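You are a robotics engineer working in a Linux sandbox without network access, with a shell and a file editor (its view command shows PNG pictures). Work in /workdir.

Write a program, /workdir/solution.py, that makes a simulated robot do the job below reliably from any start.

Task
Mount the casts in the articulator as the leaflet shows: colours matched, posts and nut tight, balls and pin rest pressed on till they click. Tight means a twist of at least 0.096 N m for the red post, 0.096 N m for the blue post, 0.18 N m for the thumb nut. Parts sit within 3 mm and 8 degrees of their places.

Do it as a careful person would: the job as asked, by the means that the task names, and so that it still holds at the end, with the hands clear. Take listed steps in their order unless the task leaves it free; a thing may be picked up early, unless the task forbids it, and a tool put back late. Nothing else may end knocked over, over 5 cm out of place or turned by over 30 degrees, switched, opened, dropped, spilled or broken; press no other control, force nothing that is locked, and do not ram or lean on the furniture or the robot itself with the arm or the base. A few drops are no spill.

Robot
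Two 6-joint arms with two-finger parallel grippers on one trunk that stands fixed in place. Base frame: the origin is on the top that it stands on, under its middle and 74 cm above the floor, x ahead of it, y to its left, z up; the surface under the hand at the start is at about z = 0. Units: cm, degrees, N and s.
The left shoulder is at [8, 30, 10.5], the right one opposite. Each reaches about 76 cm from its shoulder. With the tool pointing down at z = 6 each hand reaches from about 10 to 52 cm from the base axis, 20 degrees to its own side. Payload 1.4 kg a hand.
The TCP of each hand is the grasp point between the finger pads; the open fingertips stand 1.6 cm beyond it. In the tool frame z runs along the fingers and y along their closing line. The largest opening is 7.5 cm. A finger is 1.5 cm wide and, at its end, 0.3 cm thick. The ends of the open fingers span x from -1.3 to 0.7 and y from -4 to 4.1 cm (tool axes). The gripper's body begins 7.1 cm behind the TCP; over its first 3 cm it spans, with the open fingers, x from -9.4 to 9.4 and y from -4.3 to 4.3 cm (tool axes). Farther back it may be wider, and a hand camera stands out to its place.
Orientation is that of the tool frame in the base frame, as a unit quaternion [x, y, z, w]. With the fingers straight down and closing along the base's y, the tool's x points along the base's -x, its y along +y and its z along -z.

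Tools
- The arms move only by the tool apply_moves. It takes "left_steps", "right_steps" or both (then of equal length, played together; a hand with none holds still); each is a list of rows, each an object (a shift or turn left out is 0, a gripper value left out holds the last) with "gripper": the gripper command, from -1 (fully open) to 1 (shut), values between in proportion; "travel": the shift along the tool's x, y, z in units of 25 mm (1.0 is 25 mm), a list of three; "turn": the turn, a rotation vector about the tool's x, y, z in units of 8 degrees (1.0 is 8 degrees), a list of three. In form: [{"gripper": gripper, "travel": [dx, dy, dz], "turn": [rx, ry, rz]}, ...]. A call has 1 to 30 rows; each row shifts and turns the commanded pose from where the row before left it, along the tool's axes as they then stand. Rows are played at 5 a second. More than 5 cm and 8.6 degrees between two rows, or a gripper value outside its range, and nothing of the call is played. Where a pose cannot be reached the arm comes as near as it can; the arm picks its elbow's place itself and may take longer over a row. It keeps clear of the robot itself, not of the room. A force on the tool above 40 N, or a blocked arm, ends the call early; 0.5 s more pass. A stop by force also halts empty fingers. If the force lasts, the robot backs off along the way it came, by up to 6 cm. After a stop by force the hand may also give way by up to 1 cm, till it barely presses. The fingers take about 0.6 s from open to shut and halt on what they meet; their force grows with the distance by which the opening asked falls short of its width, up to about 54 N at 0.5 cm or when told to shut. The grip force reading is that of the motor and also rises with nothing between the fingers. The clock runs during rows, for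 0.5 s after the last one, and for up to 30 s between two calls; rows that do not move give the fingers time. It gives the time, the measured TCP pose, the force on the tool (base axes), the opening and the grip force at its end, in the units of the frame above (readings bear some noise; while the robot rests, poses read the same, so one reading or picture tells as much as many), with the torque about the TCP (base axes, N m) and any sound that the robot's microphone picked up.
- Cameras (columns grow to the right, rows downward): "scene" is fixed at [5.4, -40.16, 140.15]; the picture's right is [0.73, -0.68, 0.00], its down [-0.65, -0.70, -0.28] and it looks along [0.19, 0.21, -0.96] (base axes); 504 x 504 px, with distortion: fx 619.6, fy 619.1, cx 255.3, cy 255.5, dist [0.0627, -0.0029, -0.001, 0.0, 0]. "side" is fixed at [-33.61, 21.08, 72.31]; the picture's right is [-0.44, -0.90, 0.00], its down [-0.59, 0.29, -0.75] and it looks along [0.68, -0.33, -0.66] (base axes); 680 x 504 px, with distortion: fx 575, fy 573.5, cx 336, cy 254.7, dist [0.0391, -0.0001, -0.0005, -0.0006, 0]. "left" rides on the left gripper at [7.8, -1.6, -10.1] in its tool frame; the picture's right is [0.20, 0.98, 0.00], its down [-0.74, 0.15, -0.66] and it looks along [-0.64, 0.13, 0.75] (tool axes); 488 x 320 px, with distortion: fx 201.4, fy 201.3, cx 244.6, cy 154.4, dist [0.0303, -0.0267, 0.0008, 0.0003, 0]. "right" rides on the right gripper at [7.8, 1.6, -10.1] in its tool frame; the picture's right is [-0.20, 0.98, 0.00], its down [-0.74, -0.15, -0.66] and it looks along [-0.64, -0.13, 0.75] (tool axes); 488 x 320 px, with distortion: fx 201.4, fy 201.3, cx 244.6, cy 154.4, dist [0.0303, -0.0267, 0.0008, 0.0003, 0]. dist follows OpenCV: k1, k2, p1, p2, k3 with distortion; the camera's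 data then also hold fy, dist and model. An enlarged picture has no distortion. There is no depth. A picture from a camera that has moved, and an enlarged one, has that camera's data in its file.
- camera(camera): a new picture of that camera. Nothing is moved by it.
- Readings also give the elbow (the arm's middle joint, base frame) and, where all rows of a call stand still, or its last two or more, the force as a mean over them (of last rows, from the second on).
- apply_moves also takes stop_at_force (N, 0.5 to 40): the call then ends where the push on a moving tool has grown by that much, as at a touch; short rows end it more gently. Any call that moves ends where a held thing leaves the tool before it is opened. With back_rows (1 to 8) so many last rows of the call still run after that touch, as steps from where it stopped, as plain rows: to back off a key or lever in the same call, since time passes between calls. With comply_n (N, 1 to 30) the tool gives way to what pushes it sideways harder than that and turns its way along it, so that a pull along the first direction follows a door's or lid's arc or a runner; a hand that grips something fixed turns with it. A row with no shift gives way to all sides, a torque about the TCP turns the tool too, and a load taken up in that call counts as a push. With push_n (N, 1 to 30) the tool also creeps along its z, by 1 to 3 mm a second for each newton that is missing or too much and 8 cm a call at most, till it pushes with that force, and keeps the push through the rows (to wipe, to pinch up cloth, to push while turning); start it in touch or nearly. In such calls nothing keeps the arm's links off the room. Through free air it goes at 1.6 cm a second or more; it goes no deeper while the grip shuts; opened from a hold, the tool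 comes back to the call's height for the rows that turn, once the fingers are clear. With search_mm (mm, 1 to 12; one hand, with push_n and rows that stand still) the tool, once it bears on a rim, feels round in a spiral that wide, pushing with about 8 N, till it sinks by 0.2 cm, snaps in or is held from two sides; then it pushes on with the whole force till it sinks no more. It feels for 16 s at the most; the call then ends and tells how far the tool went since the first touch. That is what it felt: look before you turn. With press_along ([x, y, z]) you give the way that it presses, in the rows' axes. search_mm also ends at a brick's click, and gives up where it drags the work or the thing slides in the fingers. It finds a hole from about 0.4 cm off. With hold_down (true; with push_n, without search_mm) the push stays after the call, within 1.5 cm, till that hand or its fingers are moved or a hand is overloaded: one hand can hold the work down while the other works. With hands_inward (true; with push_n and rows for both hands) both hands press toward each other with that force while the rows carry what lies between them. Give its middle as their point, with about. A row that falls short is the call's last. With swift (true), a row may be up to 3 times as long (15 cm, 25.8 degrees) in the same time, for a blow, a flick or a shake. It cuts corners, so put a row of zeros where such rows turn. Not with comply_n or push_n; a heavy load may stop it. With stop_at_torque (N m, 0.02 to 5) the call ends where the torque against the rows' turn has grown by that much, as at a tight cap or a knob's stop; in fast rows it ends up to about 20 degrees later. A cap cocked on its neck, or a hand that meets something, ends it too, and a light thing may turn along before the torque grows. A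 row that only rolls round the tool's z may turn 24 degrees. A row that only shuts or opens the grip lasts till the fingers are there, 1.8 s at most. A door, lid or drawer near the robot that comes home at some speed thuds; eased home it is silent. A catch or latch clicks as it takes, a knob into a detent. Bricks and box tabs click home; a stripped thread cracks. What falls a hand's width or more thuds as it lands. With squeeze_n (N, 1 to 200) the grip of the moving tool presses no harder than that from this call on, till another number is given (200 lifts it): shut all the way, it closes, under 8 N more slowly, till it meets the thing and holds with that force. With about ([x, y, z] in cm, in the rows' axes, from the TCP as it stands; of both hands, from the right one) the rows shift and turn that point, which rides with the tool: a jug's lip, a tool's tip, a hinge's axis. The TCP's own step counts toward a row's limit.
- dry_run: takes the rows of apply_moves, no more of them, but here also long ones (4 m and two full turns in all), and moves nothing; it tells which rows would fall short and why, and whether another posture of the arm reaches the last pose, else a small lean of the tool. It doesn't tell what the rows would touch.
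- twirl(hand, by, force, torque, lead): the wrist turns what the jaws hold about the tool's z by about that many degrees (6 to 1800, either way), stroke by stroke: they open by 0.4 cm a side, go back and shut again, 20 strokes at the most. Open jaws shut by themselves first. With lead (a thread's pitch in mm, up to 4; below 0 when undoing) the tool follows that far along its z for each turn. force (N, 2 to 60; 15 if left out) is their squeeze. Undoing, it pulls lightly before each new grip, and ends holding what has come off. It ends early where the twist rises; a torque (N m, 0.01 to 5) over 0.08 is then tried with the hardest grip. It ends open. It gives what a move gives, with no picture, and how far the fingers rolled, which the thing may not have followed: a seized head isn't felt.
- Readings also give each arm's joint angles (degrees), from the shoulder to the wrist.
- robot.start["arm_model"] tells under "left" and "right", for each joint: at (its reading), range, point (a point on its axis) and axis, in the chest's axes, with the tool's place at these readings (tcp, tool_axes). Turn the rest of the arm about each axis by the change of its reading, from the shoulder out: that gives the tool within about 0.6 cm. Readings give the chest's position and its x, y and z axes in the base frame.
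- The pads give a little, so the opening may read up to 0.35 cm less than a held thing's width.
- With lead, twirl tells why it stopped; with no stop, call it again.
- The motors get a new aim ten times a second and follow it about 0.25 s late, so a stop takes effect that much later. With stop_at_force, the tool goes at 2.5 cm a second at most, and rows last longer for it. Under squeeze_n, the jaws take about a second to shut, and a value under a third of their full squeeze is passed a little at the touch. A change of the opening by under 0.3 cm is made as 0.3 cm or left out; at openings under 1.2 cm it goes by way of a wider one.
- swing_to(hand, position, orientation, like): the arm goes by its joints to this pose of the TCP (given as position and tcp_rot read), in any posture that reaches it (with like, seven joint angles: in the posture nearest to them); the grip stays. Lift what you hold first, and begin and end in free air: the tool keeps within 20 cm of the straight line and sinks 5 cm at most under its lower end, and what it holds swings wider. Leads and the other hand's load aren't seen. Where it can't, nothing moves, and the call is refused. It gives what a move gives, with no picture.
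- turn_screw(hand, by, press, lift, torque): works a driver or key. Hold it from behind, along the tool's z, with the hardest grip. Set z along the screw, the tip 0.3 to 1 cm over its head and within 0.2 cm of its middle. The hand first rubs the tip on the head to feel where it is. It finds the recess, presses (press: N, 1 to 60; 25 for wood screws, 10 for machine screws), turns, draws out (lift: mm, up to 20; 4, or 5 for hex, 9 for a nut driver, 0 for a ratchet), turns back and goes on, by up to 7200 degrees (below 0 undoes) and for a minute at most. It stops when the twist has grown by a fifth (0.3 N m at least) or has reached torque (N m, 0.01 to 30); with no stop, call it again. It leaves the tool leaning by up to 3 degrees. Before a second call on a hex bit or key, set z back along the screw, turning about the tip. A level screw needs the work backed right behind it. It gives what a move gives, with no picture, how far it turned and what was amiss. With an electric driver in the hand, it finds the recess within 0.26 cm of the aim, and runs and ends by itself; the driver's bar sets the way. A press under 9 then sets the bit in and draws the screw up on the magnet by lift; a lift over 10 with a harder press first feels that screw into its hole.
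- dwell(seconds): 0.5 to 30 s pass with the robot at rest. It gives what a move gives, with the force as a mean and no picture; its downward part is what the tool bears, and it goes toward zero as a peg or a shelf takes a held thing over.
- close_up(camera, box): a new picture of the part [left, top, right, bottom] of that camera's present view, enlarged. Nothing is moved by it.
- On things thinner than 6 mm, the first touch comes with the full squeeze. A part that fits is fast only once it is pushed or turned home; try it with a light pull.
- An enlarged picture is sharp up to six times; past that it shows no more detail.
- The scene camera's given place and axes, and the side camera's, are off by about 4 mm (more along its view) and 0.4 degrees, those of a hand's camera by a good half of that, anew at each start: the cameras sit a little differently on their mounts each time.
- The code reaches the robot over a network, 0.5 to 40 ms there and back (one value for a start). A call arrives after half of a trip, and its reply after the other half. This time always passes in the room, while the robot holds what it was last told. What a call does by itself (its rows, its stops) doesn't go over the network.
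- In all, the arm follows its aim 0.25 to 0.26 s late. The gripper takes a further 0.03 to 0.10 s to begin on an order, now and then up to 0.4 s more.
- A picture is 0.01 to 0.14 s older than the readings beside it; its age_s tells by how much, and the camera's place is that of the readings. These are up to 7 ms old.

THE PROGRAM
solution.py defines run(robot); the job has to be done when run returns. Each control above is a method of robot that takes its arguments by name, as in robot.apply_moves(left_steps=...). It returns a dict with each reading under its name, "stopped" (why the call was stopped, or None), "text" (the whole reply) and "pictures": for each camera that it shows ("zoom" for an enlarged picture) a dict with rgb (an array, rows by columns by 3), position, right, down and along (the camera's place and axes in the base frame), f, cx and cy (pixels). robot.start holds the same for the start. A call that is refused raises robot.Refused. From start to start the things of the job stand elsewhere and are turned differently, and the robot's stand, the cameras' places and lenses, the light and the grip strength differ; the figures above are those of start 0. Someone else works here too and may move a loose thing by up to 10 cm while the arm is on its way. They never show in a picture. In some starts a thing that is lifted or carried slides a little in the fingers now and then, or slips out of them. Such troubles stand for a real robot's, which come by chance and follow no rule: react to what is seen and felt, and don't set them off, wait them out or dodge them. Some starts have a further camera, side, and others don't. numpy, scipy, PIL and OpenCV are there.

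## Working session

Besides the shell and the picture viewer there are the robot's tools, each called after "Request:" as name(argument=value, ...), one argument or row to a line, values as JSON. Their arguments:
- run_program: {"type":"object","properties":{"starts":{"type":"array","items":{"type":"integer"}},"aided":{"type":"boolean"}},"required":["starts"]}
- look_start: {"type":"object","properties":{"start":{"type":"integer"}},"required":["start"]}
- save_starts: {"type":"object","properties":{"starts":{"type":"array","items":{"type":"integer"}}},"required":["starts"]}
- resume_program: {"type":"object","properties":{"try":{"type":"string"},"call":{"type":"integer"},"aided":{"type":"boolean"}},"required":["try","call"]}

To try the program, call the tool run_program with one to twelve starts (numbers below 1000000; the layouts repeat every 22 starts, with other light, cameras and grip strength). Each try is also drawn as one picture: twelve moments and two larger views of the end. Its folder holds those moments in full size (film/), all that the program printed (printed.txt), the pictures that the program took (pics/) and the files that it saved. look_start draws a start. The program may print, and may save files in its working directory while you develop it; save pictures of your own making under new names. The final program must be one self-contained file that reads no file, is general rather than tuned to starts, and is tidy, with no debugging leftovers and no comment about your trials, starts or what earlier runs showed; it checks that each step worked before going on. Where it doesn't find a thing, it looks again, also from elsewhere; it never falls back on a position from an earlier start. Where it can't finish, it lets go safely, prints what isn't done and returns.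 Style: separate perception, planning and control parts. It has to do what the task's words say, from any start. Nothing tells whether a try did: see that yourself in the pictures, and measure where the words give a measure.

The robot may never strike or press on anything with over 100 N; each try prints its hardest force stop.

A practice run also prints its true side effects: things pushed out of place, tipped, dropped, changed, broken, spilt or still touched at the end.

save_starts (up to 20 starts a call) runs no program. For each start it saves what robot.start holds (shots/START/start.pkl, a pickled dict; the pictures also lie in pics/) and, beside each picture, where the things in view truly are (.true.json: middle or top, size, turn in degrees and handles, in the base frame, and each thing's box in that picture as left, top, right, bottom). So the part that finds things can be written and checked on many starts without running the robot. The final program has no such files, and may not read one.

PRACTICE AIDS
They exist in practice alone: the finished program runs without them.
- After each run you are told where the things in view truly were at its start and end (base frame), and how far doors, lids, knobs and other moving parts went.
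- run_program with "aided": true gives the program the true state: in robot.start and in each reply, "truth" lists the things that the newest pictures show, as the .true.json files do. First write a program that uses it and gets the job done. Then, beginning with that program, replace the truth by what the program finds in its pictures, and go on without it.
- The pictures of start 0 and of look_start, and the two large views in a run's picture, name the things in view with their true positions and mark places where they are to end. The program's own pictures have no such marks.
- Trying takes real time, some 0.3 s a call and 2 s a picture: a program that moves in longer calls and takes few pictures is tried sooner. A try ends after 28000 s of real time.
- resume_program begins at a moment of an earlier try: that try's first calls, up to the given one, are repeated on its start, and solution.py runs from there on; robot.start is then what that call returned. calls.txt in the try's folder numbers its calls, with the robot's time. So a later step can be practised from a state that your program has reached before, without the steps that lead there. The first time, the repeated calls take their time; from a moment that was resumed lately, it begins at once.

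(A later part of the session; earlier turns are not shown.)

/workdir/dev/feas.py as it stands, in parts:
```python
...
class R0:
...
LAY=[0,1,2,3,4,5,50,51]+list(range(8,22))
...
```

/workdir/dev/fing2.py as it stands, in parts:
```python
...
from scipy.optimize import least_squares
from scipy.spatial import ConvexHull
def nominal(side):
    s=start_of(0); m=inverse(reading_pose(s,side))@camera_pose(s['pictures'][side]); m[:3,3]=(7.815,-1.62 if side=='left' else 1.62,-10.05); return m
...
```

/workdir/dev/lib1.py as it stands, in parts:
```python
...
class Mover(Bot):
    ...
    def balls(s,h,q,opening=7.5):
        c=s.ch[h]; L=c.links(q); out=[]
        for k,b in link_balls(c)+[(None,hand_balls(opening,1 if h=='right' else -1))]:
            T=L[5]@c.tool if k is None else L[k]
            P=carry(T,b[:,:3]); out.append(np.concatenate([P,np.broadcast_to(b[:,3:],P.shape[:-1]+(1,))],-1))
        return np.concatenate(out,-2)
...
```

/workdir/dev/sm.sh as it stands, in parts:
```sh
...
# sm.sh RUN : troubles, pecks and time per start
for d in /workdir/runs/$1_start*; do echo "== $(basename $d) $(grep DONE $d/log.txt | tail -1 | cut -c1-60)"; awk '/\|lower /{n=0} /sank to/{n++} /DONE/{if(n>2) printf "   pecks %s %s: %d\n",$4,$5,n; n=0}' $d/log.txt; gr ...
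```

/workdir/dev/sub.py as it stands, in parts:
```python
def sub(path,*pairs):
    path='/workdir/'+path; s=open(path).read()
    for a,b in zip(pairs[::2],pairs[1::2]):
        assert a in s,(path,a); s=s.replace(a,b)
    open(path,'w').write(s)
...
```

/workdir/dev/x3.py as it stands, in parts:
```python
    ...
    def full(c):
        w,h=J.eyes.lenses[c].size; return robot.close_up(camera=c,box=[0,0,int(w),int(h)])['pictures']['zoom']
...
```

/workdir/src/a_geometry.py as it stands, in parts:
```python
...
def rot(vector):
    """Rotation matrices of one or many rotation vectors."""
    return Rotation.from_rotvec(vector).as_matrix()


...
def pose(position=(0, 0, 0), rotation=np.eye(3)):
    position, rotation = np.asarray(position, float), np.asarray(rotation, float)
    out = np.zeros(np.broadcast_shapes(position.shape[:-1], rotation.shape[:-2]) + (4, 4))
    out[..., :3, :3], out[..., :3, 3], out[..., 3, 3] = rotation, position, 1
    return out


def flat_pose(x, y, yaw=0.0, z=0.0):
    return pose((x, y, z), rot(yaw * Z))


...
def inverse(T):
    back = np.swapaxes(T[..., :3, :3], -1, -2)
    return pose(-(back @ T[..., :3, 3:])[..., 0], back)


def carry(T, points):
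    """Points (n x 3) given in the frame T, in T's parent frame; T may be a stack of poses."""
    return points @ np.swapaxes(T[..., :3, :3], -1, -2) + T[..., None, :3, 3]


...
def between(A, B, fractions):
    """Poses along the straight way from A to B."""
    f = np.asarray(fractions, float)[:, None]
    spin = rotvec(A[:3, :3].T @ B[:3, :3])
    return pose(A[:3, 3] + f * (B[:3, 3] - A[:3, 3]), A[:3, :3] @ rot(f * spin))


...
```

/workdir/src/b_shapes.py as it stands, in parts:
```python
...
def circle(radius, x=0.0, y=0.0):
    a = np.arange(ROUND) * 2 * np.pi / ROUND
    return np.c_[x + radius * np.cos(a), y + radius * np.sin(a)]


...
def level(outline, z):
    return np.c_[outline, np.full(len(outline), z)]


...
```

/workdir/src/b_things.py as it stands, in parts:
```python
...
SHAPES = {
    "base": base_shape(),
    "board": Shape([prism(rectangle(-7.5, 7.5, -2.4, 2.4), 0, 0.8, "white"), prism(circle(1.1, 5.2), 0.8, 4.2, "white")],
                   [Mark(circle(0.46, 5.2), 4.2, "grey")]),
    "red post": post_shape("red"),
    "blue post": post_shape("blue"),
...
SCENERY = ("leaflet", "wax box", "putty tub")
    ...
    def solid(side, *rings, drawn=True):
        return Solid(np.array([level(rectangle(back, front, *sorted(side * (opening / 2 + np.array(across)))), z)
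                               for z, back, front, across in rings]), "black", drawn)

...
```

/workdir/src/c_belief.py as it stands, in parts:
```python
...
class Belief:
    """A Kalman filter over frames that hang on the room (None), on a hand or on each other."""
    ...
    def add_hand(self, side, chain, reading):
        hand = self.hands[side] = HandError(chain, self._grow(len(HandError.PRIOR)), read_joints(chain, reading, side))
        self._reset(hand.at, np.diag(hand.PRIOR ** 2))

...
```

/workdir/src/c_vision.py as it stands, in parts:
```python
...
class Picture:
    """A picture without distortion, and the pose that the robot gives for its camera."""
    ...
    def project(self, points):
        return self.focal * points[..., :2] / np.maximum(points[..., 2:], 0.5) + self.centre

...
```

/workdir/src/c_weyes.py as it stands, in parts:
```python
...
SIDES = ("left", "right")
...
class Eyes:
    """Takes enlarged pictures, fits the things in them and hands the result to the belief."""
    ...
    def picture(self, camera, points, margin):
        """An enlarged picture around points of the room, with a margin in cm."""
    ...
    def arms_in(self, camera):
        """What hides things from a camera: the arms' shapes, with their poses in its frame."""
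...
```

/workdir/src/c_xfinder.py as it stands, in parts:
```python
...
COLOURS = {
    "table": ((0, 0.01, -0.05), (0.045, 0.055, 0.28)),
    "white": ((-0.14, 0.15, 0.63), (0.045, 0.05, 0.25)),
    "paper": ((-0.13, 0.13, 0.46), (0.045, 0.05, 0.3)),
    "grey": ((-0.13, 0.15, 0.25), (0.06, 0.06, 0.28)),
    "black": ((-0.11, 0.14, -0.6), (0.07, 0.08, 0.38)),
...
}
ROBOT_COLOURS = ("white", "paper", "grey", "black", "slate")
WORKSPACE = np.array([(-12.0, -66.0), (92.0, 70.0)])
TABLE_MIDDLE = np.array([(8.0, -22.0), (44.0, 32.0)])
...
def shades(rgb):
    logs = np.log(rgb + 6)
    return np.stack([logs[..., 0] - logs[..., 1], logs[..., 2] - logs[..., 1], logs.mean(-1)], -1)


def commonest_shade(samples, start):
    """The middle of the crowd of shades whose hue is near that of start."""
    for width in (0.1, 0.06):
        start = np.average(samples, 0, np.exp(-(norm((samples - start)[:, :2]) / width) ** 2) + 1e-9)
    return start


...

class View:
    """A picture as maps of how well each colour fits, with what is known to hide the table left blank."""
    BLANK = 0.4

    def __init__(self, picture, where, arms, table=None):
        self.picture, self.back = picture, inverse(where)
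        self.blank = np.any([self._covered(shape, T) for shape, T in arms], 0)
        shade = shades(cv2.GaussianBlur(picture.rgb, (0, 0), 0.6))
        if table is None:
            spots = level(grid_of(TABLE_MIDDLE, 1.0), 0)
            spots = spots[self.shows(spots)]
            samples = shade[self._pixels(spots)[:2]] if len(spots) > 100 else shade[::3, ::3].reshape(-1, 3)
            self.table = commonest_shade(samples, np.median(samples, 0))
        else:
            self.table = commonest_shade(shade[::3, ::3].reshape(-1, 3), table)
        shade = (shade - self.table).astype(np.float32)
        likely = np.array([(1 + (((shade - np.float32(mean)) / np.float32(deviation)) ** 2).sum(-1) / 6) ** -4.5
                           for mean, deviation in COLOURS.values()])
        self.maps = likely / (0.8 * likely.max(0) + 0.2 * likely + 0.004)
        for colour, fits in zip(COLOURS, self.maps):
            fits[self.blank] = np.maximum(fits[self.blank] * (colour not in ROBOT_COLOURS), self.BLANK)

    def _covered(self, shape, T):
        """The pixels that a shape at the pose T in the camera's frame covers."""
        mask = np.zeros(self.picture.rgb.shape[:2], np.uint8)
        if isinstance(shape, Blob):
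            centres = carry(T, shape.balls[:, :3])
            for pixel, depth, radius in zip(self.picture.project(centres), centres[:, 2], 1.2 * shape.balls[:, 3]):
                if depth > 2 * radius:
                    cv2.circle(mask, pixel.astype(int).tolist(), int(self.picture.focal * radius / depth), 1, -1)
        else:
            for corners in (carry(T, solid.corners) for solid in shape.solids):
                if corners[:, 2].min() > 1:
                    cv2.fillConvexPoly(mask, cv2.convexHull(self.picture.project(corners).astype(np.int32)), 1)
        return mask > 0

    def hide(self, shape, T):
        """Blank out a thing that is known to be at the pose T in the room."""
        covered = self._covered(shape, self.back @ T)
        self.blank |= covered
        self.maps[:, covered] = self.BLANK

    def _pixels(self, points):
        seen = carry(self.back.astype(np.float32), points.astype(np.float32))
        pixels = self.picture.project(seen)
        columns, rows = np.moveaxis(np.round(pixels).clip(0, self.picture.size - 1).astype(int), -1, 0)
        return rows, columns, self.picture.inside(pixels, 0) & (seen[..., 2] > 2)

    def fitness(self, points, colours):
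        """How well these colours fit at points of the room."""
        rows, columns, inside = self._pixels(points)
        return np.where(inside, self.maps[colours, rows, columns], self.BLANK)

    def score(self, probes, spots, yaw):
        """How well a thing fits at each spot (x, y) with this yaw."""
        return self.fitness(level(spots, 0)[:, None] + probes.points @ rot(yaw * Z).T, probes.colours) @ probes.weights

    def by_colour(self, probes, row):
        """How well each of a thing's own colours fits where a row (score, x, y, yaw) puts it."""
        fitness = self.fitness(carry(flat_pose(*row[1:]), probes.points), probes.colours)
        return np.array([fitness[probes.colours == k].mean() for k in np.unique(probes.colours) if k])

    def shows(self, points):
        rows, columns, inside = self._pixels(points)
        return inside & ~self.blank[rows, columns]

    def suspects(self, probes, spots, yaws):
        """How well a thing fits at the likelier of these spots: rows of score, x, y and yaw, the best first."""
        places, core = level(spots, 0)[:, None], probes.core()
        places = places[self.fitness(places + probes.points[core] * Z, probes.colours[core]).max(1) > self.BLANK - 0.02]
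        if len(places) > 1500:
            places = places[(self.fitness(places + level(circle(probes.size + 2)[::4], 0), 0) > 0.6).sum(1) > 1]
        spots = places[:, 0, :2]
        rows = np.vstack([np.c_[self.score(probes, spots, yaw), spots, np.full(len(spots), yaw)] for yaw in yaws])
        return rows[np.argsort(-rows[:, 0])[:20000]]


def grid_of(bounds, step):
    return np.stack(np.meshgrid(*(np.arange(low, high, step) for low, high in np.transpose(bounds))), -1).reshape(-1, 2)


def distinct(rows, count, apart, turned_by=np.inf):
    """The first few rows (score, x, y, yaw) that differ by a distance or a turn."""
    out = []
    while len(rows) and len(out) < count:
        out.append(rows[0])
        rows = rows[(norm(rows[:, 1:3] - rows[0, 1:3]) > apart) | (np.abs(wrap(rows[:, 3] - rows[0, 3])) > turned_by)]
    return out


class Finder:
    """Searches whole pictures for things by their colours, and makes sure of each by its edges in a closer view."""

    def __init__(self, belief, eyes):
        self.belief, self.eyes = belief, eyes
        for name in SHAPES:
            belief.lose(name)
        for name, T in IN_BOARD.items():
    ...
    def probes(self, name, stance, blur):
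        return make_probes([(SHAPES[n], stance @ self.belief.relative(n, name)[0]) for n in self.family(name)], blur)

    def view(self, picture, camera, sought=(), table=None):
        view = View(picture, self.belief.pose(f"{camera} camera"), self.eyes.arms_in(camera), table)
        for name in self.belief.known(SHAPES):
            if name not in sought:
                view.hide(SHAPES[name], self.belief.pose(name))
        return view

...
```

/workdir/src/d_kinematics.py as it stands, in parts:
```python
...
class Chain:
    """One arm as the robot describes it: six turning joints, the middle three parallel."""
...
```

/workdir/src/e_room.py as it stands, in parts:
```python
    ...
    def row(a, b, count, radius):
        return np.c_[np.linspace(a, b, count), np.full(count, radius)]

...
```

View /workdir/pics/m1.png

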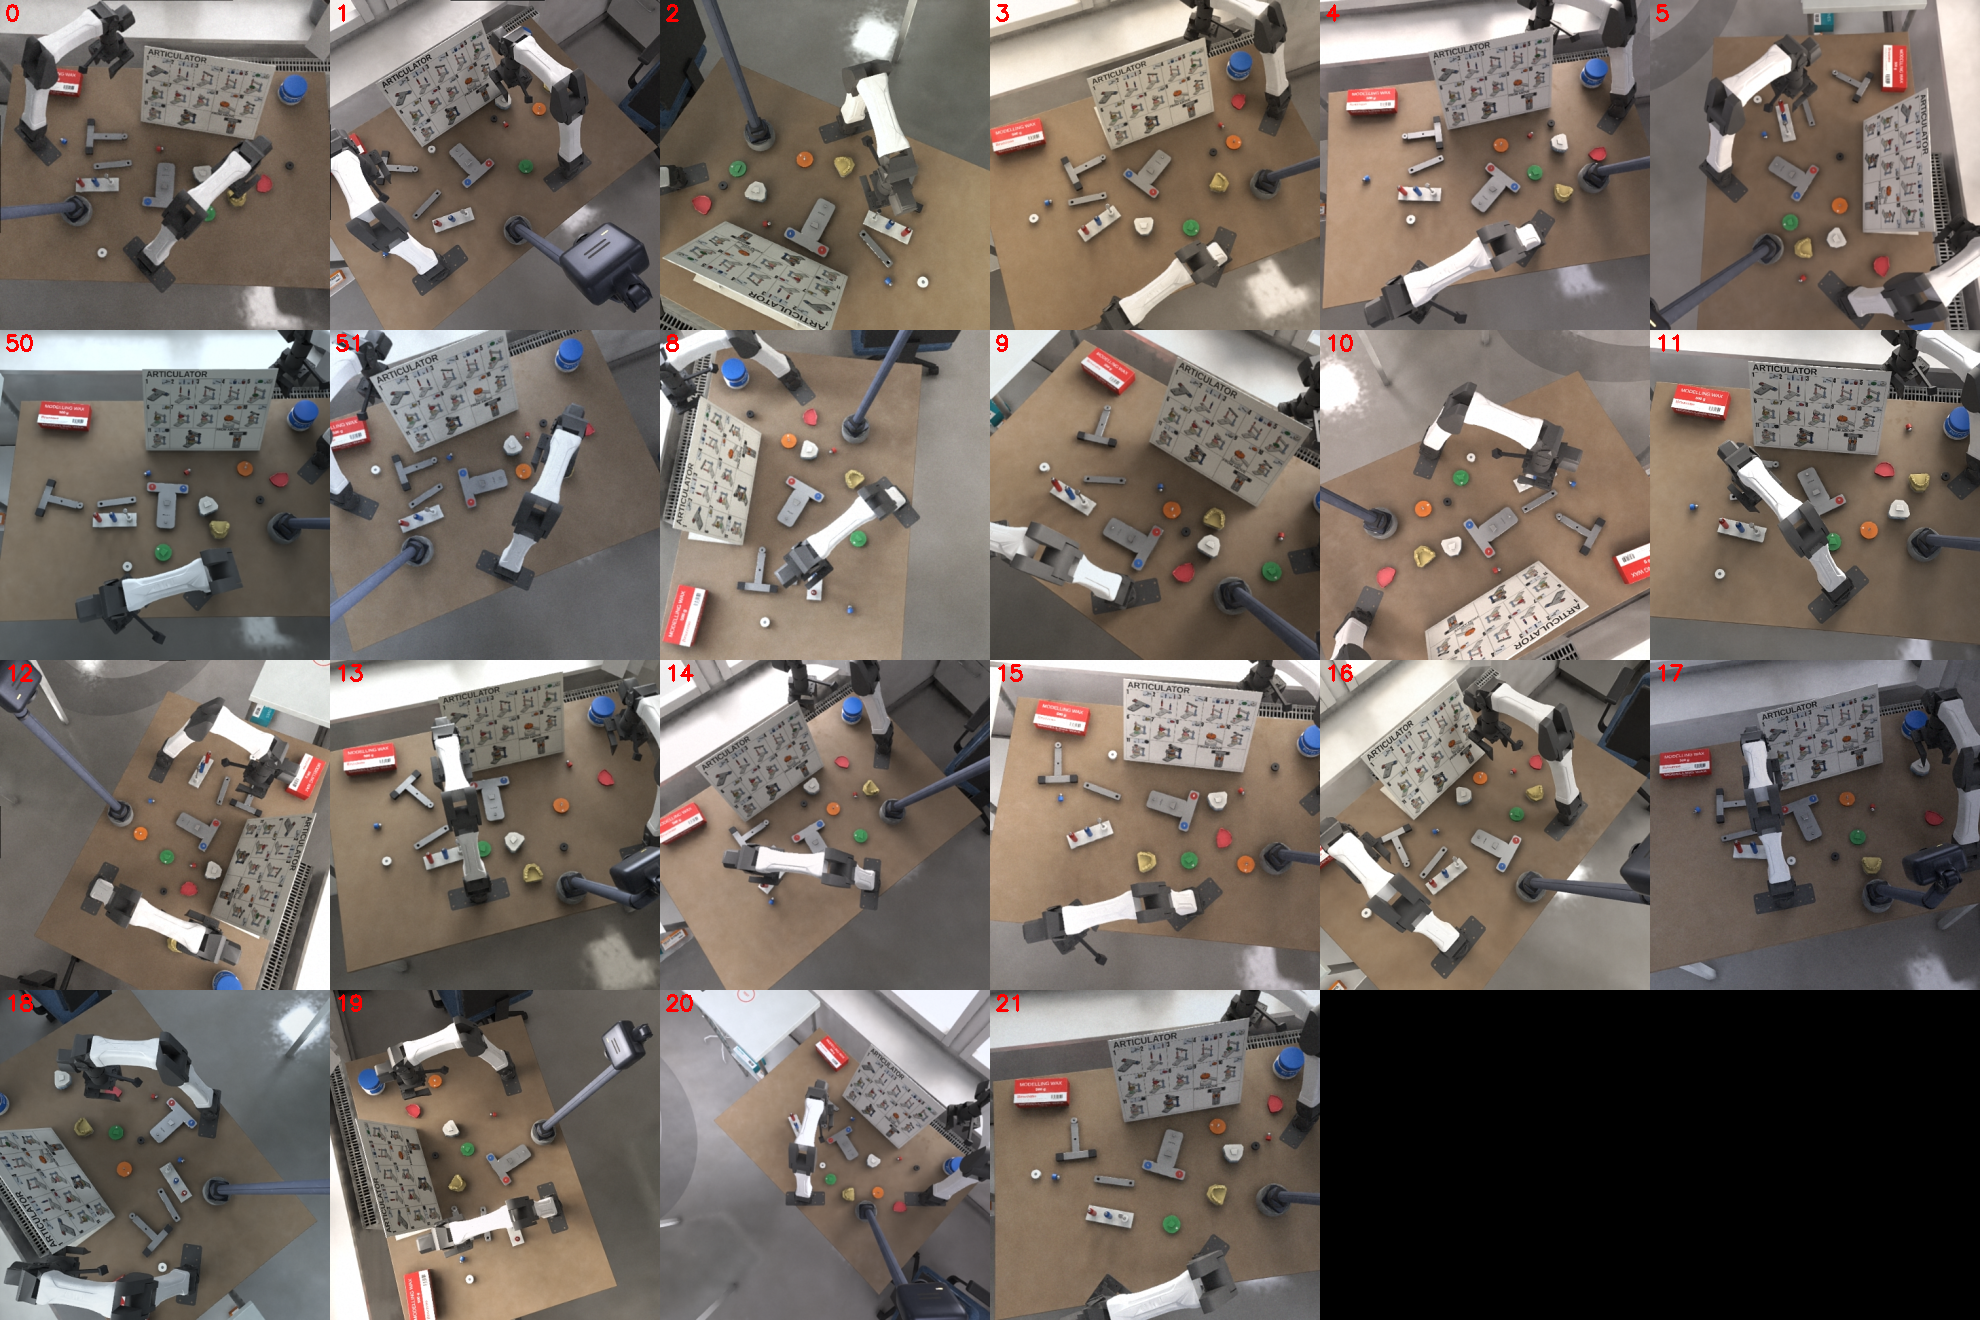

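```bash
cd /workdir; for d in runs/03[1568]_start*; do grep -H -B3 -A6 "left the tool" $d/log.txt | grep -v "look \|surprise" | cut -c1-230 | sed "s#runs/##; s#/log.txt##" | head -9; done | head -120
```

```text
035_start3-[688 840s]    in hand [-0.05 -0.   -0.14 -0.15 -0.23 -0.43]
035_start3-[688 840s] ||lower left orange plate .
035_start3:[689 843s]     > apply_moves {'stopped': 'stopped in row 8 (left hand): the held thing left the tool; the commanded pose is now the measured one', 'stopped in row 8 (left hand)': 'the held thing left the to
035_start3-[689 843s] |||TROUBLE in lower : a part slipped out of the left hand @ ['lower', 'go', 'travel', 'command', 'call']
035_start3-[689 843s] |recover orange plate a part slipped out of the left hand
035_start3-[690 844s]    astray 10.94 2.37 16.5
035_start3-[691 845s]    fingers 2.29 0.2 {}
035_start3-[693 847s] ||find [orange plate]
035_start3-[697 847s]    search scene 1 lost ['orange plate']
036_start4-[240 414s]    in hand [ 0.    0.02 -0.21  0.31  0.06  0.15]
036_start4-[240 414s] |||lower left beam .
036_start4:[241 417s]     > apply_moves {'stopped': 'stopped in row 6 (left hand): the held thing left the tool; the commanded pose is now the measured one', 'stopped in row 6 (left hand)': 'the held thing left the to
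036_start4-[241 417s] ||||TROUBLE in lower : a part slipped out of the left hand @ ['lower', 'go_over', 'go', 'travel', 'command', 'call']
036_start4-[241 417s] |recover beam a part slipped out of the left hand
036_start4-[242 418s]    astray 19.33 4.26 40.3
036_start4-[243 419s]    fingers 2.3 0.1 {}
036_start4-[245 420s] ||find [beam]
036_start4-[247 420s]    search scene 1 lost []
036_start51-[435 622s]   truth green plate [25.5, -32.3, 0.8] yaw 122.0 tilt 0 [0.0, 1.6] belief [ 25.54 -32.72   0.8 ] yaw 121.3 tilt 0.0
036_start51-[436 624s]    fingers 5.45 16.0 {'squeeze_n': 20.0}
036_start51:[437 625s]     > apply_moves {'stopped': 'stopped in row 2 (right hand): the held thing left the tool; the commanded pose is now the measured one', 'stopped in row 2 (right hand)': 'the held thing left the
036_start51-[437 625s] ||||TROUBLE in glide : a part slipped out of the right hand @ ['glide', 'command', 'call']
036_start51-[437 625s] |recover green plate a part slipped out of the right hand
036_start51-[438 626s]    astray 22.35 0.19 82.3
036_start51-[439 627s]    fingers 4.07 0.1 {}
036_start51-[441 628s] ||find [green plate]
036_start51-[445 628s]    search scene 1 lost ['green plate']
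036_start8-[537 690s]   truth wax bite [9.9, -14.6, 0.5] yaw 59.0 tilt 0 [0.0, 1.1] belief [ 10.27 -14.53   0.49] yaw 58.3 tilt 0.0
036_start8-[538 692s]    fingers 5.27 7.4 {'squeeze_n': 4}
036_start8:[539 694s]     > apply_moves {'stopped': 'stopped in row 2 (right hand): the held thing left the tool; the commanded pose is now the measured one', 'stopped in row 2 (right hand)': 'the held thing left the 
036_start8-[539 694s] ||||TROUBLE in glide : a part slipped out of the right hand @ ['glide', 'command', 'call']
036_start8-[539 694s] |recover wax bite a part slipped out of the right hand
036_start8-[540 695s]    astray 32.73 -4.11 53.3
036_start8-[541 696s]    fingers 3.36 0.1 {}
036_start8-[543 697s] ||find [wax bite]
036_start8-[547 697s]    search scene 1 lost ['wax bite']
038_start15-[586 716s]    in hand [ 0.07  0.02 -0.09 -0.31 -1.17  0.19]
038_start15-[586 716s] |||lower left wax bite .
038_start15:[587 718s]     > apply_moves {'stopped': 'stopped in row 8 (left hand): the held thing left the tool; the commanded pose is now the measured one', 'stopped in row 8 (left hand)': 'the held thing left the t
038_start15-[587 718s] ||||TROUBLE in lower : a part slipped out of the left hand @ ['lower', 'go_over', 'go', 'travel', 'command', 'call']
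038_start15-[587 718s] |recover wax bite a part slipped out of the left hand
038_start15-[588 719s]    astray 16.37 1.49 125.0
038_start15-[589 720s]    fingers 4.58 0.1 {}
038_start15-[591 722s] ||find [wax bite]
038_start15-[595 722s]    search scene 1 lost ['wax bite']
038_start18-[73 107s]    in hand [ 0.14 -0.02 -0.12  0.3  -0.34 -0.18]
038_start18-[73 107s] |||lower right blue post .
038_start18:[74 109s]     > apply_moves {'stopped': 'stopped in row 4 (right hand): the held thing left the tool; the commanded pose is now the measured one', 'stopped in row 4 (right hand)': 'the held thing left the 
038_start18-[74 109s] ||||TROUBLE in lower : a part slipped out of the right hand @ ['lower', 'go_over', 'go', 'travel', 'command', 'call']
038_start18-[74 109s] |recover blue post a part slipped out of the right hand
038_start18-[75 110s]    astray 24.27 8.12 16.6
038_start18-[76 111s]    fingers 2.3 0.1 {}
038_start18-[78 112s] ||find [blue post]
038_start18-[83 112s]    search scene 1 lost ['blue post']
```

```bash
cd /workdir; cat dev/sm.sh; cat dev/feas.py; cat dev/env.py; sed -n 1,60p src/c_vision.py; du -sh runs; df -h /workdir | tail -1
```

```text
#!/bin/bash
# sm.sh RUN : troubles, pecks and time per start
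for d in /workdir/runs/$1_start*; do echo "== $(basename $d) $(grep DONE $d/log.txt | tail -1 | cut -c1-60)"; awk '/\|lower /{n=0} /sank to/{n++} /DONE/{if(n>2) printf "   pecks %s %s: %d\n",$4,$5,n; n=0}' $d/log.txt; grep -E "TROUBLE|CRASH|gone|heard.*(thud|crack)" $d/log.txt | cut -c1-${W:-170} | head -${N:-8}; done
from env import *
SEED=int(os.environ.get('SEED',0)); MIRROR=bool(os.environ.get('MIRROR'))
class R0:
    def __init__(s,n): s.start=pickle.load(open(f'/workdir/shots/{n}/start.pkl','rb'))
class J0:
    def __init__(s,n,mirror=False):
        Spy.truth={}; r=R0(n); s.belief=b=Belief(); st=r.start
        for k in SIDES: b.add_hand(k,Chain(st['arm_model'][k],np.array(st['chest position'])),st)
        s.eyes=Eyes(r,b); s.finder=Finder(b,s.eyes); s.planner=Planner(b,s.eyes); seed_from_truth(s,n)
        if SEED:
            rng=np.random.default_rng(SEED*100+n)
            for h in b.hands.values(): h.values[:11]=rng.normal(size=11)*np.r_[.7,.5,.25,np.array([.4,.4,.3,.2,.2,2.2,2.2,3.2])*DEG]
        if mirror:
            for k,f in b.frames.items():
                if k in SHAPES and f.parent is None and f.pose[2,3]>-100:
                    c=point(f.pose,SHAPES[k].centre); ax=f.pose[:3,2] if lies(f.pose) and k!='leaflet' else f.pose[:3,0 if k in ('board','red post','blue post') else 1]
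                    f.pose=shifted(turned(f.pose,rot(-2*np.arctan2(ax[1],ax[0])*Z),c),-2*c[1]*Y)
LAY=[0,1,2,3,4,5,50,51]+list(range(8,22))
if __name__=='__main__':
  for n in ([int(a) for a in sys.argv[1:]] or LAY):
    J=J0(n,MIRROR); b=J.belief; row=[]; t=time.time(); l=J.planner.room_for_posts()
    if l: row.append(f'SLIDE {l.side[0]}{l.cost:.0f}'); b.put('base',None,l.goal,spread(.1,1))
    B=b.pose('base')
    for s in STEPS:
        G=B@pose(s.seat)
        row.append(''.join(w[0] for w in s.name.split())+':')
        for k in range(4):
            l=J.planner.next_leg(s,G)
            if l is None: row[-1]+='---- '+str(b.pose(s.name)[:2,3].round()); break
            row[-1]+=f'{l.side[0]}{l.cost:.0f}'+('(skew%.0f)'%(l.grip.skew/DEG) if l.grip.skew else '')+('(P%.0f)'%(J.planner.parking[0]/DEG) if J.planner.parking[0]<-.3 else '')+'!'*CAUTIONS.index(J.planner.caution)+'+'*(not l.last)
            J.planner.working=l.side
            if l.last: break
            b.put(s.name,None,l.goal,spread(.1,1))
        b.put(s.name,'base',pose(s.seat),spread(.1,1))
        if s.turns:
            w=J.planner.somehow(lambda:J.planner.sweep(s.name,shifted(G,s.rest*Z),SCREW_GRIPS[s.name])); row[-1]+='/SWEEP----' if w is None else '/%s%.0f'%(w[0][0],w[2]/DEG)
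        if s.pressed and J.planner.somehow(lambda:J.planner.approach(s.name,PRESSES[s.name])) is None: row[-1]+='/PRESS----'
    print(n,B[:2,3].round(),round(yaw_of(B)/DEG),' '.join(row),'%.0fs'%(time.time()-t),flush=True)
import sys,glob
src=''.join(open(f).read() for f in sorted(glob.glob('/workdir/src/*.py')))+open('/workdir/dev/spy.py').read()
exec(compile(src,'sol','exec'))
sys.path.insert(0,'/workdir/dev')
from rect import tile,out
# ======================================================================================
# Perception: fitting shapes to pictures
# ======================================================================================


class Picture:
    """A picture without distortion, and the pose that the robot gives for its camera."""

    def __init__(self, data):
        self.rgb = np.ascontiguousarray(data["rgb"], np.float32)
        self.size = np.array(self.rgb.shape[1::-1])
        self.focal, self.centre = data["f"], np.array([data["cx"], data["cy"]]) - 0.5
        self.read_pose = camera_pose(data)
        self._gradients = {}

    def project(self, points):
        return self.focal * points[..., :2] / np.maximum(points[..., 2:], 0.5) + self.centre

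    def inside(self, pixels, border=3):
        return ((pixels > border) & (pixels < self.size - 1 - border)).all(-1)

    def gradients(self, blur):
        """The colour gradients along columns and rows, and the brightness, at one blur."""
        if blur not in self._gradients:
            soft = cv2.GaussianBlur(self.rgb, (0, 0), blur)
            slopes = [cv2.Sobel(soft, cv2.CV_32F, dx, 1 - dx, scale=1 / 8) for dx in (1, 0)]
            self._gradients[blur] = *slopes, cv2.GaussianBlur(self.rgb.mean(2), (0, 0), 2 * blur) + 25
        return self._gradients[blur]


def camera_pose(data):
    return pose(data["position"], rot(rotvec(np.array([data["right"], data["down"], data["along"]]).T)))


def sample(image, pixels):
    grid = np.ascontiguousarray(pixels, np.float32).reshape(pixels.shape[0], -1, 2)
    return cv2.remap(image, grid, None, cv2.INTER_LINEAR, borderMode=cv2.BORDER_REPLICATE).reshape(
        pixels.shape[:-1] + image.shape[2:])


@dataclass
class Outline:
    """The edge points of a shape that a picture should show."""
    points: np.ndarray
    pixels: np.ndarray
    normals: np.ndarray
    weights: np.ndarray
    rim: np.ndarray
    swell: np.ndarray


def visible_outline(picture, shape, T, others=()):
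    """The outline of a shape at pose T in the camera's frame; others (shape, pose) may hide it."""
    eye = inverse(T)[:3, 3]
    points, tangents, lengths, outward, rim = shape.outline(eye)
    placed = carry(T, points)
    pixels = picture.project(placed)
    shown = np.flatnonzero(picture.inside(pixels) & (placed[:, 2] > 2))
    for other, P in [(shape, T), *others]:
        probes = carry(inverse(P) @ T, points[shown] + 0.04 * outward[shown])
18G	runs
/dev/vda        252G   20G   62G  25% /
```

```bash
cd /workdir; cat dev/sub.py; sed -n 1,118p src/a_geometry.py | grep -n "^def \|^import\|^from\|^[A-Z]" ; grep -n "def \|^class " src/b_shapes.py; sed -n '/def colours_seen/,/^    def [a-z]*(self/p' src/b_shapes.py | head -40; sed -n '/def stir/,/def hang/p' src/c_belief.py; sed -n '/^def seed_from_truth/,$p' dev/spy.py; sed -n '/^class Fit/,/^def /p' src/c_vision.py
```

```text
def sub(path,*pairs):
    path='/workdir/'+path; s=open(path).read()
    for a,b in zip(pairs[::2],pairs[1::2]):
        assert a in s,(path,a); s=s.replace(a,b)
    open(path,'w').write(s)
def between(path,a,b,new):
    path='/workdir/'+path; s=open(path).read(); i=s.index(a); j=s.index(b,i+1) if b else len(s)
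    open(path,'w').write(s[:i]+new+s[j:])
3:The file has five parts: geometry, shapes of the parts, perception, planning and control; the
7:import contextlib
8:import functools
9:import itertools
10:import re
11:from dataclasses import dataclass, replace
13:import cv2
14:import numpy as np
15:from scipy.linalg import block_diag
16:from scipy.spatial.transform import Rotation
22:DEG, TURN = np.pi / 180, 2 * np.pi
23:X, Y, Z = np.eye(3)
26:def norm(v):
30:def unit(v):
34:def wrap(angle):
38:def rot(vector):
43:def rotvec(matrix):
47:def turn_onto(a, b):
53:def pose(position=(0, 0, 0), rotation=np.eye(3)):
60:def flat_pose(x, y, yaw=0.0, z=0.0):
64:def yaw_of(T):
68:def inverse(T):
73:def carry(T, points):
78:def point(T, p):
82:def shifted(T, shift):
87:def turned(T, rotation, centre):
92:def nudge(step):
97:def step_of(T):
101:def adjoint(T):
109:def between(A, B, fractions):
116:def gap(A, B):
9:def circle(radius, x=0.0, y=0.0):
14:def rectangle(x0, x1, y0, y1, radius=0.0):
22:def mirrored(*right_half):
27:def inset(outline, by):
34:def level(outline, z):
39:class Solid:
45:    def __post_init__(self):
58:    def edges(self):
66:    def contains(self, points):
69:    def entry(self, eye, points):
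81:    def blocks(self, eye, points):
85:def prism(outline, z0, z1, colour, top=0.0, bottom=0.0, drawn=True):
94:class Mark:
101:    def covers(self, points):
107:def along_edges(a, b):
115:class Shape:
118:    def __init__(self, solids, marks=(), ball=None):
131:    def _solid_edges(self, solid):
138:        def buried(offset, solids=others):
141:        def seamless(face, other):
153:    def _mark_edges(mark):
159:    def outline(self, eye):
176:    def colours_seen(self, eye, points):
185:class Blob:
188:    def __init__(self, balls):
193:    def blocks(self, eye, points):
    def colours_seen(self, eye, points):
        """For rays from the eye to points: at which share of their way they meet the shape, and its colour there."""
        entries = np.array([solid.entry(eye, points) for solid in self.solids])
        shares, colours = entries.min(0), np.array([s.colour for s in self.solids], object)[entries.argmin(0)]
        for mark in self.marks:
            colours[mark.covers(eye + shares.clip(0, 1)[:, None] * (points - eye))] = mark.colour
        return shares, colours


class Blob:
    """Balls (x, y, z, radius) that only hide what is behind them."""

    def __init__(self, balls):
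        self.balls, self.solids = balls, [self]
        self.centre = balls[:, :3].mean(0)
        self.radius = (norm(balls[:, :3] - self.centre) + balls[:, 3]).max()

    def blocks(self, eye, points):
    def stir(self, name, shift, turn):
        """Allow for a slide and a spin of a thing on what it rests on (cm; degrees)."""
        level_axes = adjoint(pose(rotation=self.pose(name)[:3, :3].T))
        self.loosen(name, level_axes @ spread((shift, shift, 0), (0, 0, turn)) @ level_axes.T)

    def shake(self, side, turn):
        """Allow for a bend of each joint of an arm by about this many degrees."""
        at = self.hands[side].wandering
        self.covariance[at, at] += (turn * DEG) ** 2 * np.eye(6)

    def hang(self, name, parent):
def seed_from_truth(job,start):
    import glob
    for f in glob.glob(f'/workdir/shots/{start}/pics/*.true.json'):
        for t in json.load(open(f))['things']: Spy.truth.setdefault(SHORT.get(t['name'],t['name']),t)
    a,b=(np.array(Spy.truth[n]['centre']) for n in('red post','blue post'))
    Spy.truth.setdefault('board',dict(centre=[b[0],b[1],2.1],yaw=np.arctan2(*(b-a)[1::-1])/DEG,tilt=0))
    for n,t in Spy.truth.items():
        if n=='leaflet': job.belief.put(n,None,flat_pose(*t['centre'][:2],t['yaw']*DEG)@pose((0,-1.9,0))@stances(n)[0],spread(.1,.1))
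        elif n in SHAPES:
            T=truth_pose(n); T[2,3]={'red post':.8,'blue post':.8,'incisal pin':1.2}.get(n,.9 if t['tilt']>45 else 0)
            A=adjoint(inverse(pose((0,0,0),T[:3,:3])))
            job.belief.put(n,None,T,A@spread((.2,.2,.01),(.1,.1,0 if n in ROUND_PARTS and t['tilt']<45 else 1.5))@A.T+(spread(0,(2,2,0)) if n=='incisal pin' else 0))
        else: job.planner.obstacles.append((flat_pose(*t['centre'][:2],t['yaw']*DEG,t['centre'][2]),np.array(t['size'])/2+1,0))
def fresh(robot,path,done):
    """a new Bench from the truth kept in a checkpoint; the first `done` steps are mounted"""
    restore(robot,path); J=Bench(robot.proxy(start_of(start_number()))); seed_from_truth(J,start_number())
    for s in STEPS[:done]: J.belief.put(s.name,'base',pose(s.seat),spread(.05,(.5,.5,.5*(s.name not in ROUND_PARTS))))
    for a in J.arms.values(): a.call('dwell',seconds=.5); a.lose_aim()
    return J
def start_of(n): return pickle.load(open(f'/workdir/shots/{n}/start.pkl','rb'))
def start_number():
    n=int(os.getcwd().split('start')[-1].split('_')[0]); return {6:50,7:51}.get(n%22,n%22)
def errs(job,*names):
    for n in names:
        t=Spy.truth[n]; T=job.belief.pose(n)
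        log('  truth',n,t['centre'],'yaw',t['yaw'],'tilt',t['tilt'],t.get('foot_top_z'),'belief',point(T,SHAPES[n].centre),'yaw %.1f tilt %.1f'%(yaw_of(T)/DEG,np.arccos(min(1,T[2,2]))/DEG))
def state(arm,tag=''):
    r=arm.reading; s=arm.side
    log(' ',tag,'pos',arm.pose[:3,3],'aim-read',arm.aim[:3,3]-reading_pose(r,s)[:3,3],'F',arm.force,'T',r[s+'_wrist_torque'],'w',arm.opening,'gf',r[s+'_gripper_force'],'q',(arm.hand.joints/DEG).round(0))
_reg()
class Fit:
    """A shape's pose in the camera's frame, and what the picture alone says about a step from it."""
    pose: np.ndarray
    information: np.ndarray
    gradient: np.ndarray
    match: float
    length: float

    @property
    def good(self):
        return self.match > 0.45 and self.length > 2


def first_guess(picture, outlines, poses, covariance, groups, scale):
```

```bash
cd /workdir
cp -r src /tmp/src_038
python3 - <<'E'
import sys; sys.path.insert(0,'dev')
from sub import *
p='src/c_xfinder.py'
sub(p,'ROBOT_COLOURS = ("white", "paper", "grey", "black", "slate")\n','DRAB = np.isin(list(COLOURS), ("white", "paper", "grey", "black", "slate"))\n')
between(p,'class View:','    def _pixels','''class View:
    """A picture as maps of how well each colour fits, with the robot's arms left blank."""
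    BLANK = 0.4

    def __init__(self, picture, where, arms, table=None):
        self.picture, self.back = picture, inverse(where)
        self.covered, core = (np.any([self._silhouette(*arm, size) for arm in arms], 0) for size in (1.2, 0.6))
        shade = shades(cv2.GaussianBlur(picture.rgb, (0, 0), 0.6))
        if table is None:
            spots = level(grid_of(TABLE_MIDDLE, 1.0), 0)
            spots = spots[self.shows(spots)]
            samples = shade[self._pixels(spots)[:2]] if len(spots) > 100 else shade[::3, ::3].reshape(-1, 3)
            self.table = commonest_shade(samples, np.median(samples, 0))
        else:
            self.table = commonest_shade(shade[::3, ::3].reshape(-1, 3), table)
        shade = (shade - self.table).astype(np.float32)
        likely = np.array([(1 + (((shade - np.float32(mean)) / np.float32(deviation)) ** 2).sum(-1) / 6) ** -4.5
                           for mean, deviation in COLOURS.values()])
        self.maps = likely / (0.8 * likely.max(0) + 0.2 * likely + 0.004)
        self.drab = self.maps[~DRAB].max(0) < 0.5
        patches = cv2.connectedComponents((self.covered & self.drab).astype(np.uint8), connectivity=4)[1]
        self.maps[:, np.isin(patches, np.unique(patches[core & self.drab]))] = self.BLANK

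    def _patch(self, corners, margin=0.0):
        """The pixels that a convex body with these corners in the camera's frame covers, with a margin in cm."""
        mask = np.zeros(self.picture.rgb.shape[:2], np.uint8)
        if corners[:, 2].min() > 1:
            pixels = self.picture.project(corners[:, None] + level(circle(margin)[::3], 0)).reshape(-1, 2)
            cv2.fillConvexPoly(mask, cv2.convexHull(pixels.round().astype(np.int32)), 1)
        return mask > 0

    def _silhouette(self, shape, T, size):
        """The pixels that a part of the robot covers, with its balls at this share of their size."""
        if not isinstance(shape, Blob):
            return np.any([self._patch(carry(T, solid.corners)) for solid in shape.solids], 0)
        mask, centres = np.zeros(self.picture.rgb.shape[:2], np.uint8), carry(T, shape.balls[:, :3])
        for pixel, depth, radius in zip(self.picture.project(centres), centres[:, 2], size * shape.balls[:, 3]):
            if depth > 2 * radius:
                cv2.circle(mask, pixel.astype(int).tolist(), int(self.picture.focal * radius / depth), 1, -1)
        return mask > 0

    def hide(self, name, T):
        """Make background of a thing that is at the pose T in the room; what lies on it in another colour stays."""
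        shape, T = SHAPES[name], self.back @ T
        pieces = [(s.corners, s.colour) for s in shape.solids] + [(level(m.outline, m.z), m.colour) for m in shape.marks]
        for corners, colour in pieces:
            self.covered |= self._patch(carry(T, corners))
            patch = self._patch(carry(T, corners), 0.3)
            own = (self.maps[list(COLOURS).index(colour)][patch] > 0.2) | self.drab[patch] | (name in SCENERY)
            patch[patch] = own
            self.maps[:, patch] = self.BLANK
            self.maps[0, patch] = 0.8

''')
between(p,'    def by_colour','def grid_of','''    def by_colour(self, probes, row):
        """How well each of a thing's own colours fits where a row (score, x, y, yaw) puts it, and all of them."""
        fitness, own = self.fitness(carry(flat_pose(*row[1:]), probes.points), probes.colours), probes.colours > 0
        each = [fitness[probes.colours == k].mean() for k in np.unique(probes.colours[own])]
        return np.array(each), np.average(fitness[own], weights=probes.weights[own])

    def shows(self, points):
        """Whether points of the room are sure to be in plain view."""
        rows, columns, inside = self._pixels(points)
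        return inside & ~self.covered[rows, columns]

    def suspects(self, probes, spots, yaws):
        """How well a thing fits at the likelier of these spots: rows of score, x, y and yaw, the best first."""
        places, core = level(spots, 0)[:, None], probes.core()
        places = places[self.fitness(places + probes.points[core] * Z, probes.colours[core]).max(1) > self.BLANK - 0.02]
        if len(places) > 1500:
            places = places[(self.fitness(places + level(circle(probes.size + 2)[::4], 0), 0) > 0.6).sum(1) > 1]
        rows, own = [], probes.weights * (probes.colours > 0)
        for yaw in yaws:
            fitness = self.fitness(places + probes.points @ rot(yaw * Z).T, probes.colours)
            seen = fitness @ own > 0.52 * own.sum()
            rows.append(np.c_[fitness[seen] @ probes.weights, places[seen, 0, :2], np.full(seen.sum(), yaw)])
        rows = np.vstack(rows)
        return rows[np.argsort(-rows[:, 0])[:20000]]


class Area:
    """A convex part of the ground plan."""

    def __init__(self, points):
        hull = ConvexHull(points[:, :2])
        self.corners, self.sides = level(hull.points[hull.vertices], 0), hull.equations

    def depth(self, points):
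        """How far points lie inside."""
        return -(points[..., :2] @ self.sides[:, :2].T + self.sides[:, 2]).max(-1)


def bare_table(view):
    """The spots at which a view shows wide stretches of table."""
    spots = level(grid_of([(-90, -90), (90, 90)], 1.0), 0).reshape(180, 180, 3)
    bare = cv2.erode((view.fitness(spots, 0) > 0.7).astype(np.uint8), np.ones((3, 3)))
    patches = cv2.connectedComponents(bare, connectivity=4)[1]
    return spots[(np.bincount(patches.ravel())[patches] > 150) & (bare > 0)]


''')
sub('src/a_geometry.py','from scipy.spatial.transform','from scipy.spatial import ConvexHull\nfrom scipy.spatial.transform')
E
cat > dev/t40.py <<'E'
from feas import *
import sys
ims=[]
def undist(p):
    K=np.array([[p['f'],0,p['cx']-.5],[0,p.get('fy',p['f']),p['cy']-.5],[0,0,1]]); K2=K.copy(); K2[1,1]=K2[0,0]
    return dict(p,rgb=cv2.undistort(p['rgb'],K,np.array(p.get('dist',[0]*5),float),None,K2))
for n in LAY:
    r=R0(n); b=Belief(); st=r.start
    for k in SIDES: b.add_hand(k,Chain(st['arm_model'][k],np.array(st['chest position'])),st)
    e=Eyes(r,b); pic=Picture(undist(st['pictures']['scene'])); v=View(pic,b.pose('scene camera'),e.arms_in('scene'))
    S=bare_table(v); A=Area(S); im=pic.rgb[:,:,::-1].astype(np.uint8).copy()
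    bl=(v.maps==np.float32(.4)).all(0); im[bl]=im[bl]*.5+(100,0,100)
    cv2.polylines(im,[pic.project(carry(v.back,A.corners)).astype(np.int32)],True,(0,255,0),2)
    im=cv2.resize(im,(330,330),interpolation=cv2.INTER_AREA); cv2.putText(im,str(n),(5,20),0,.7,(0,0,255),2); ims.append(im)
while len(ims)%6: ims.append(ims[0]*0)
cv2.imwrite('/workdir/pics/m1.png',np.vstack([np.hstack(ims[i:i+6]) for i in range(0,len(ims),6)]))
E
cd dev; python3 t40.py
```

```text
(no output)
```

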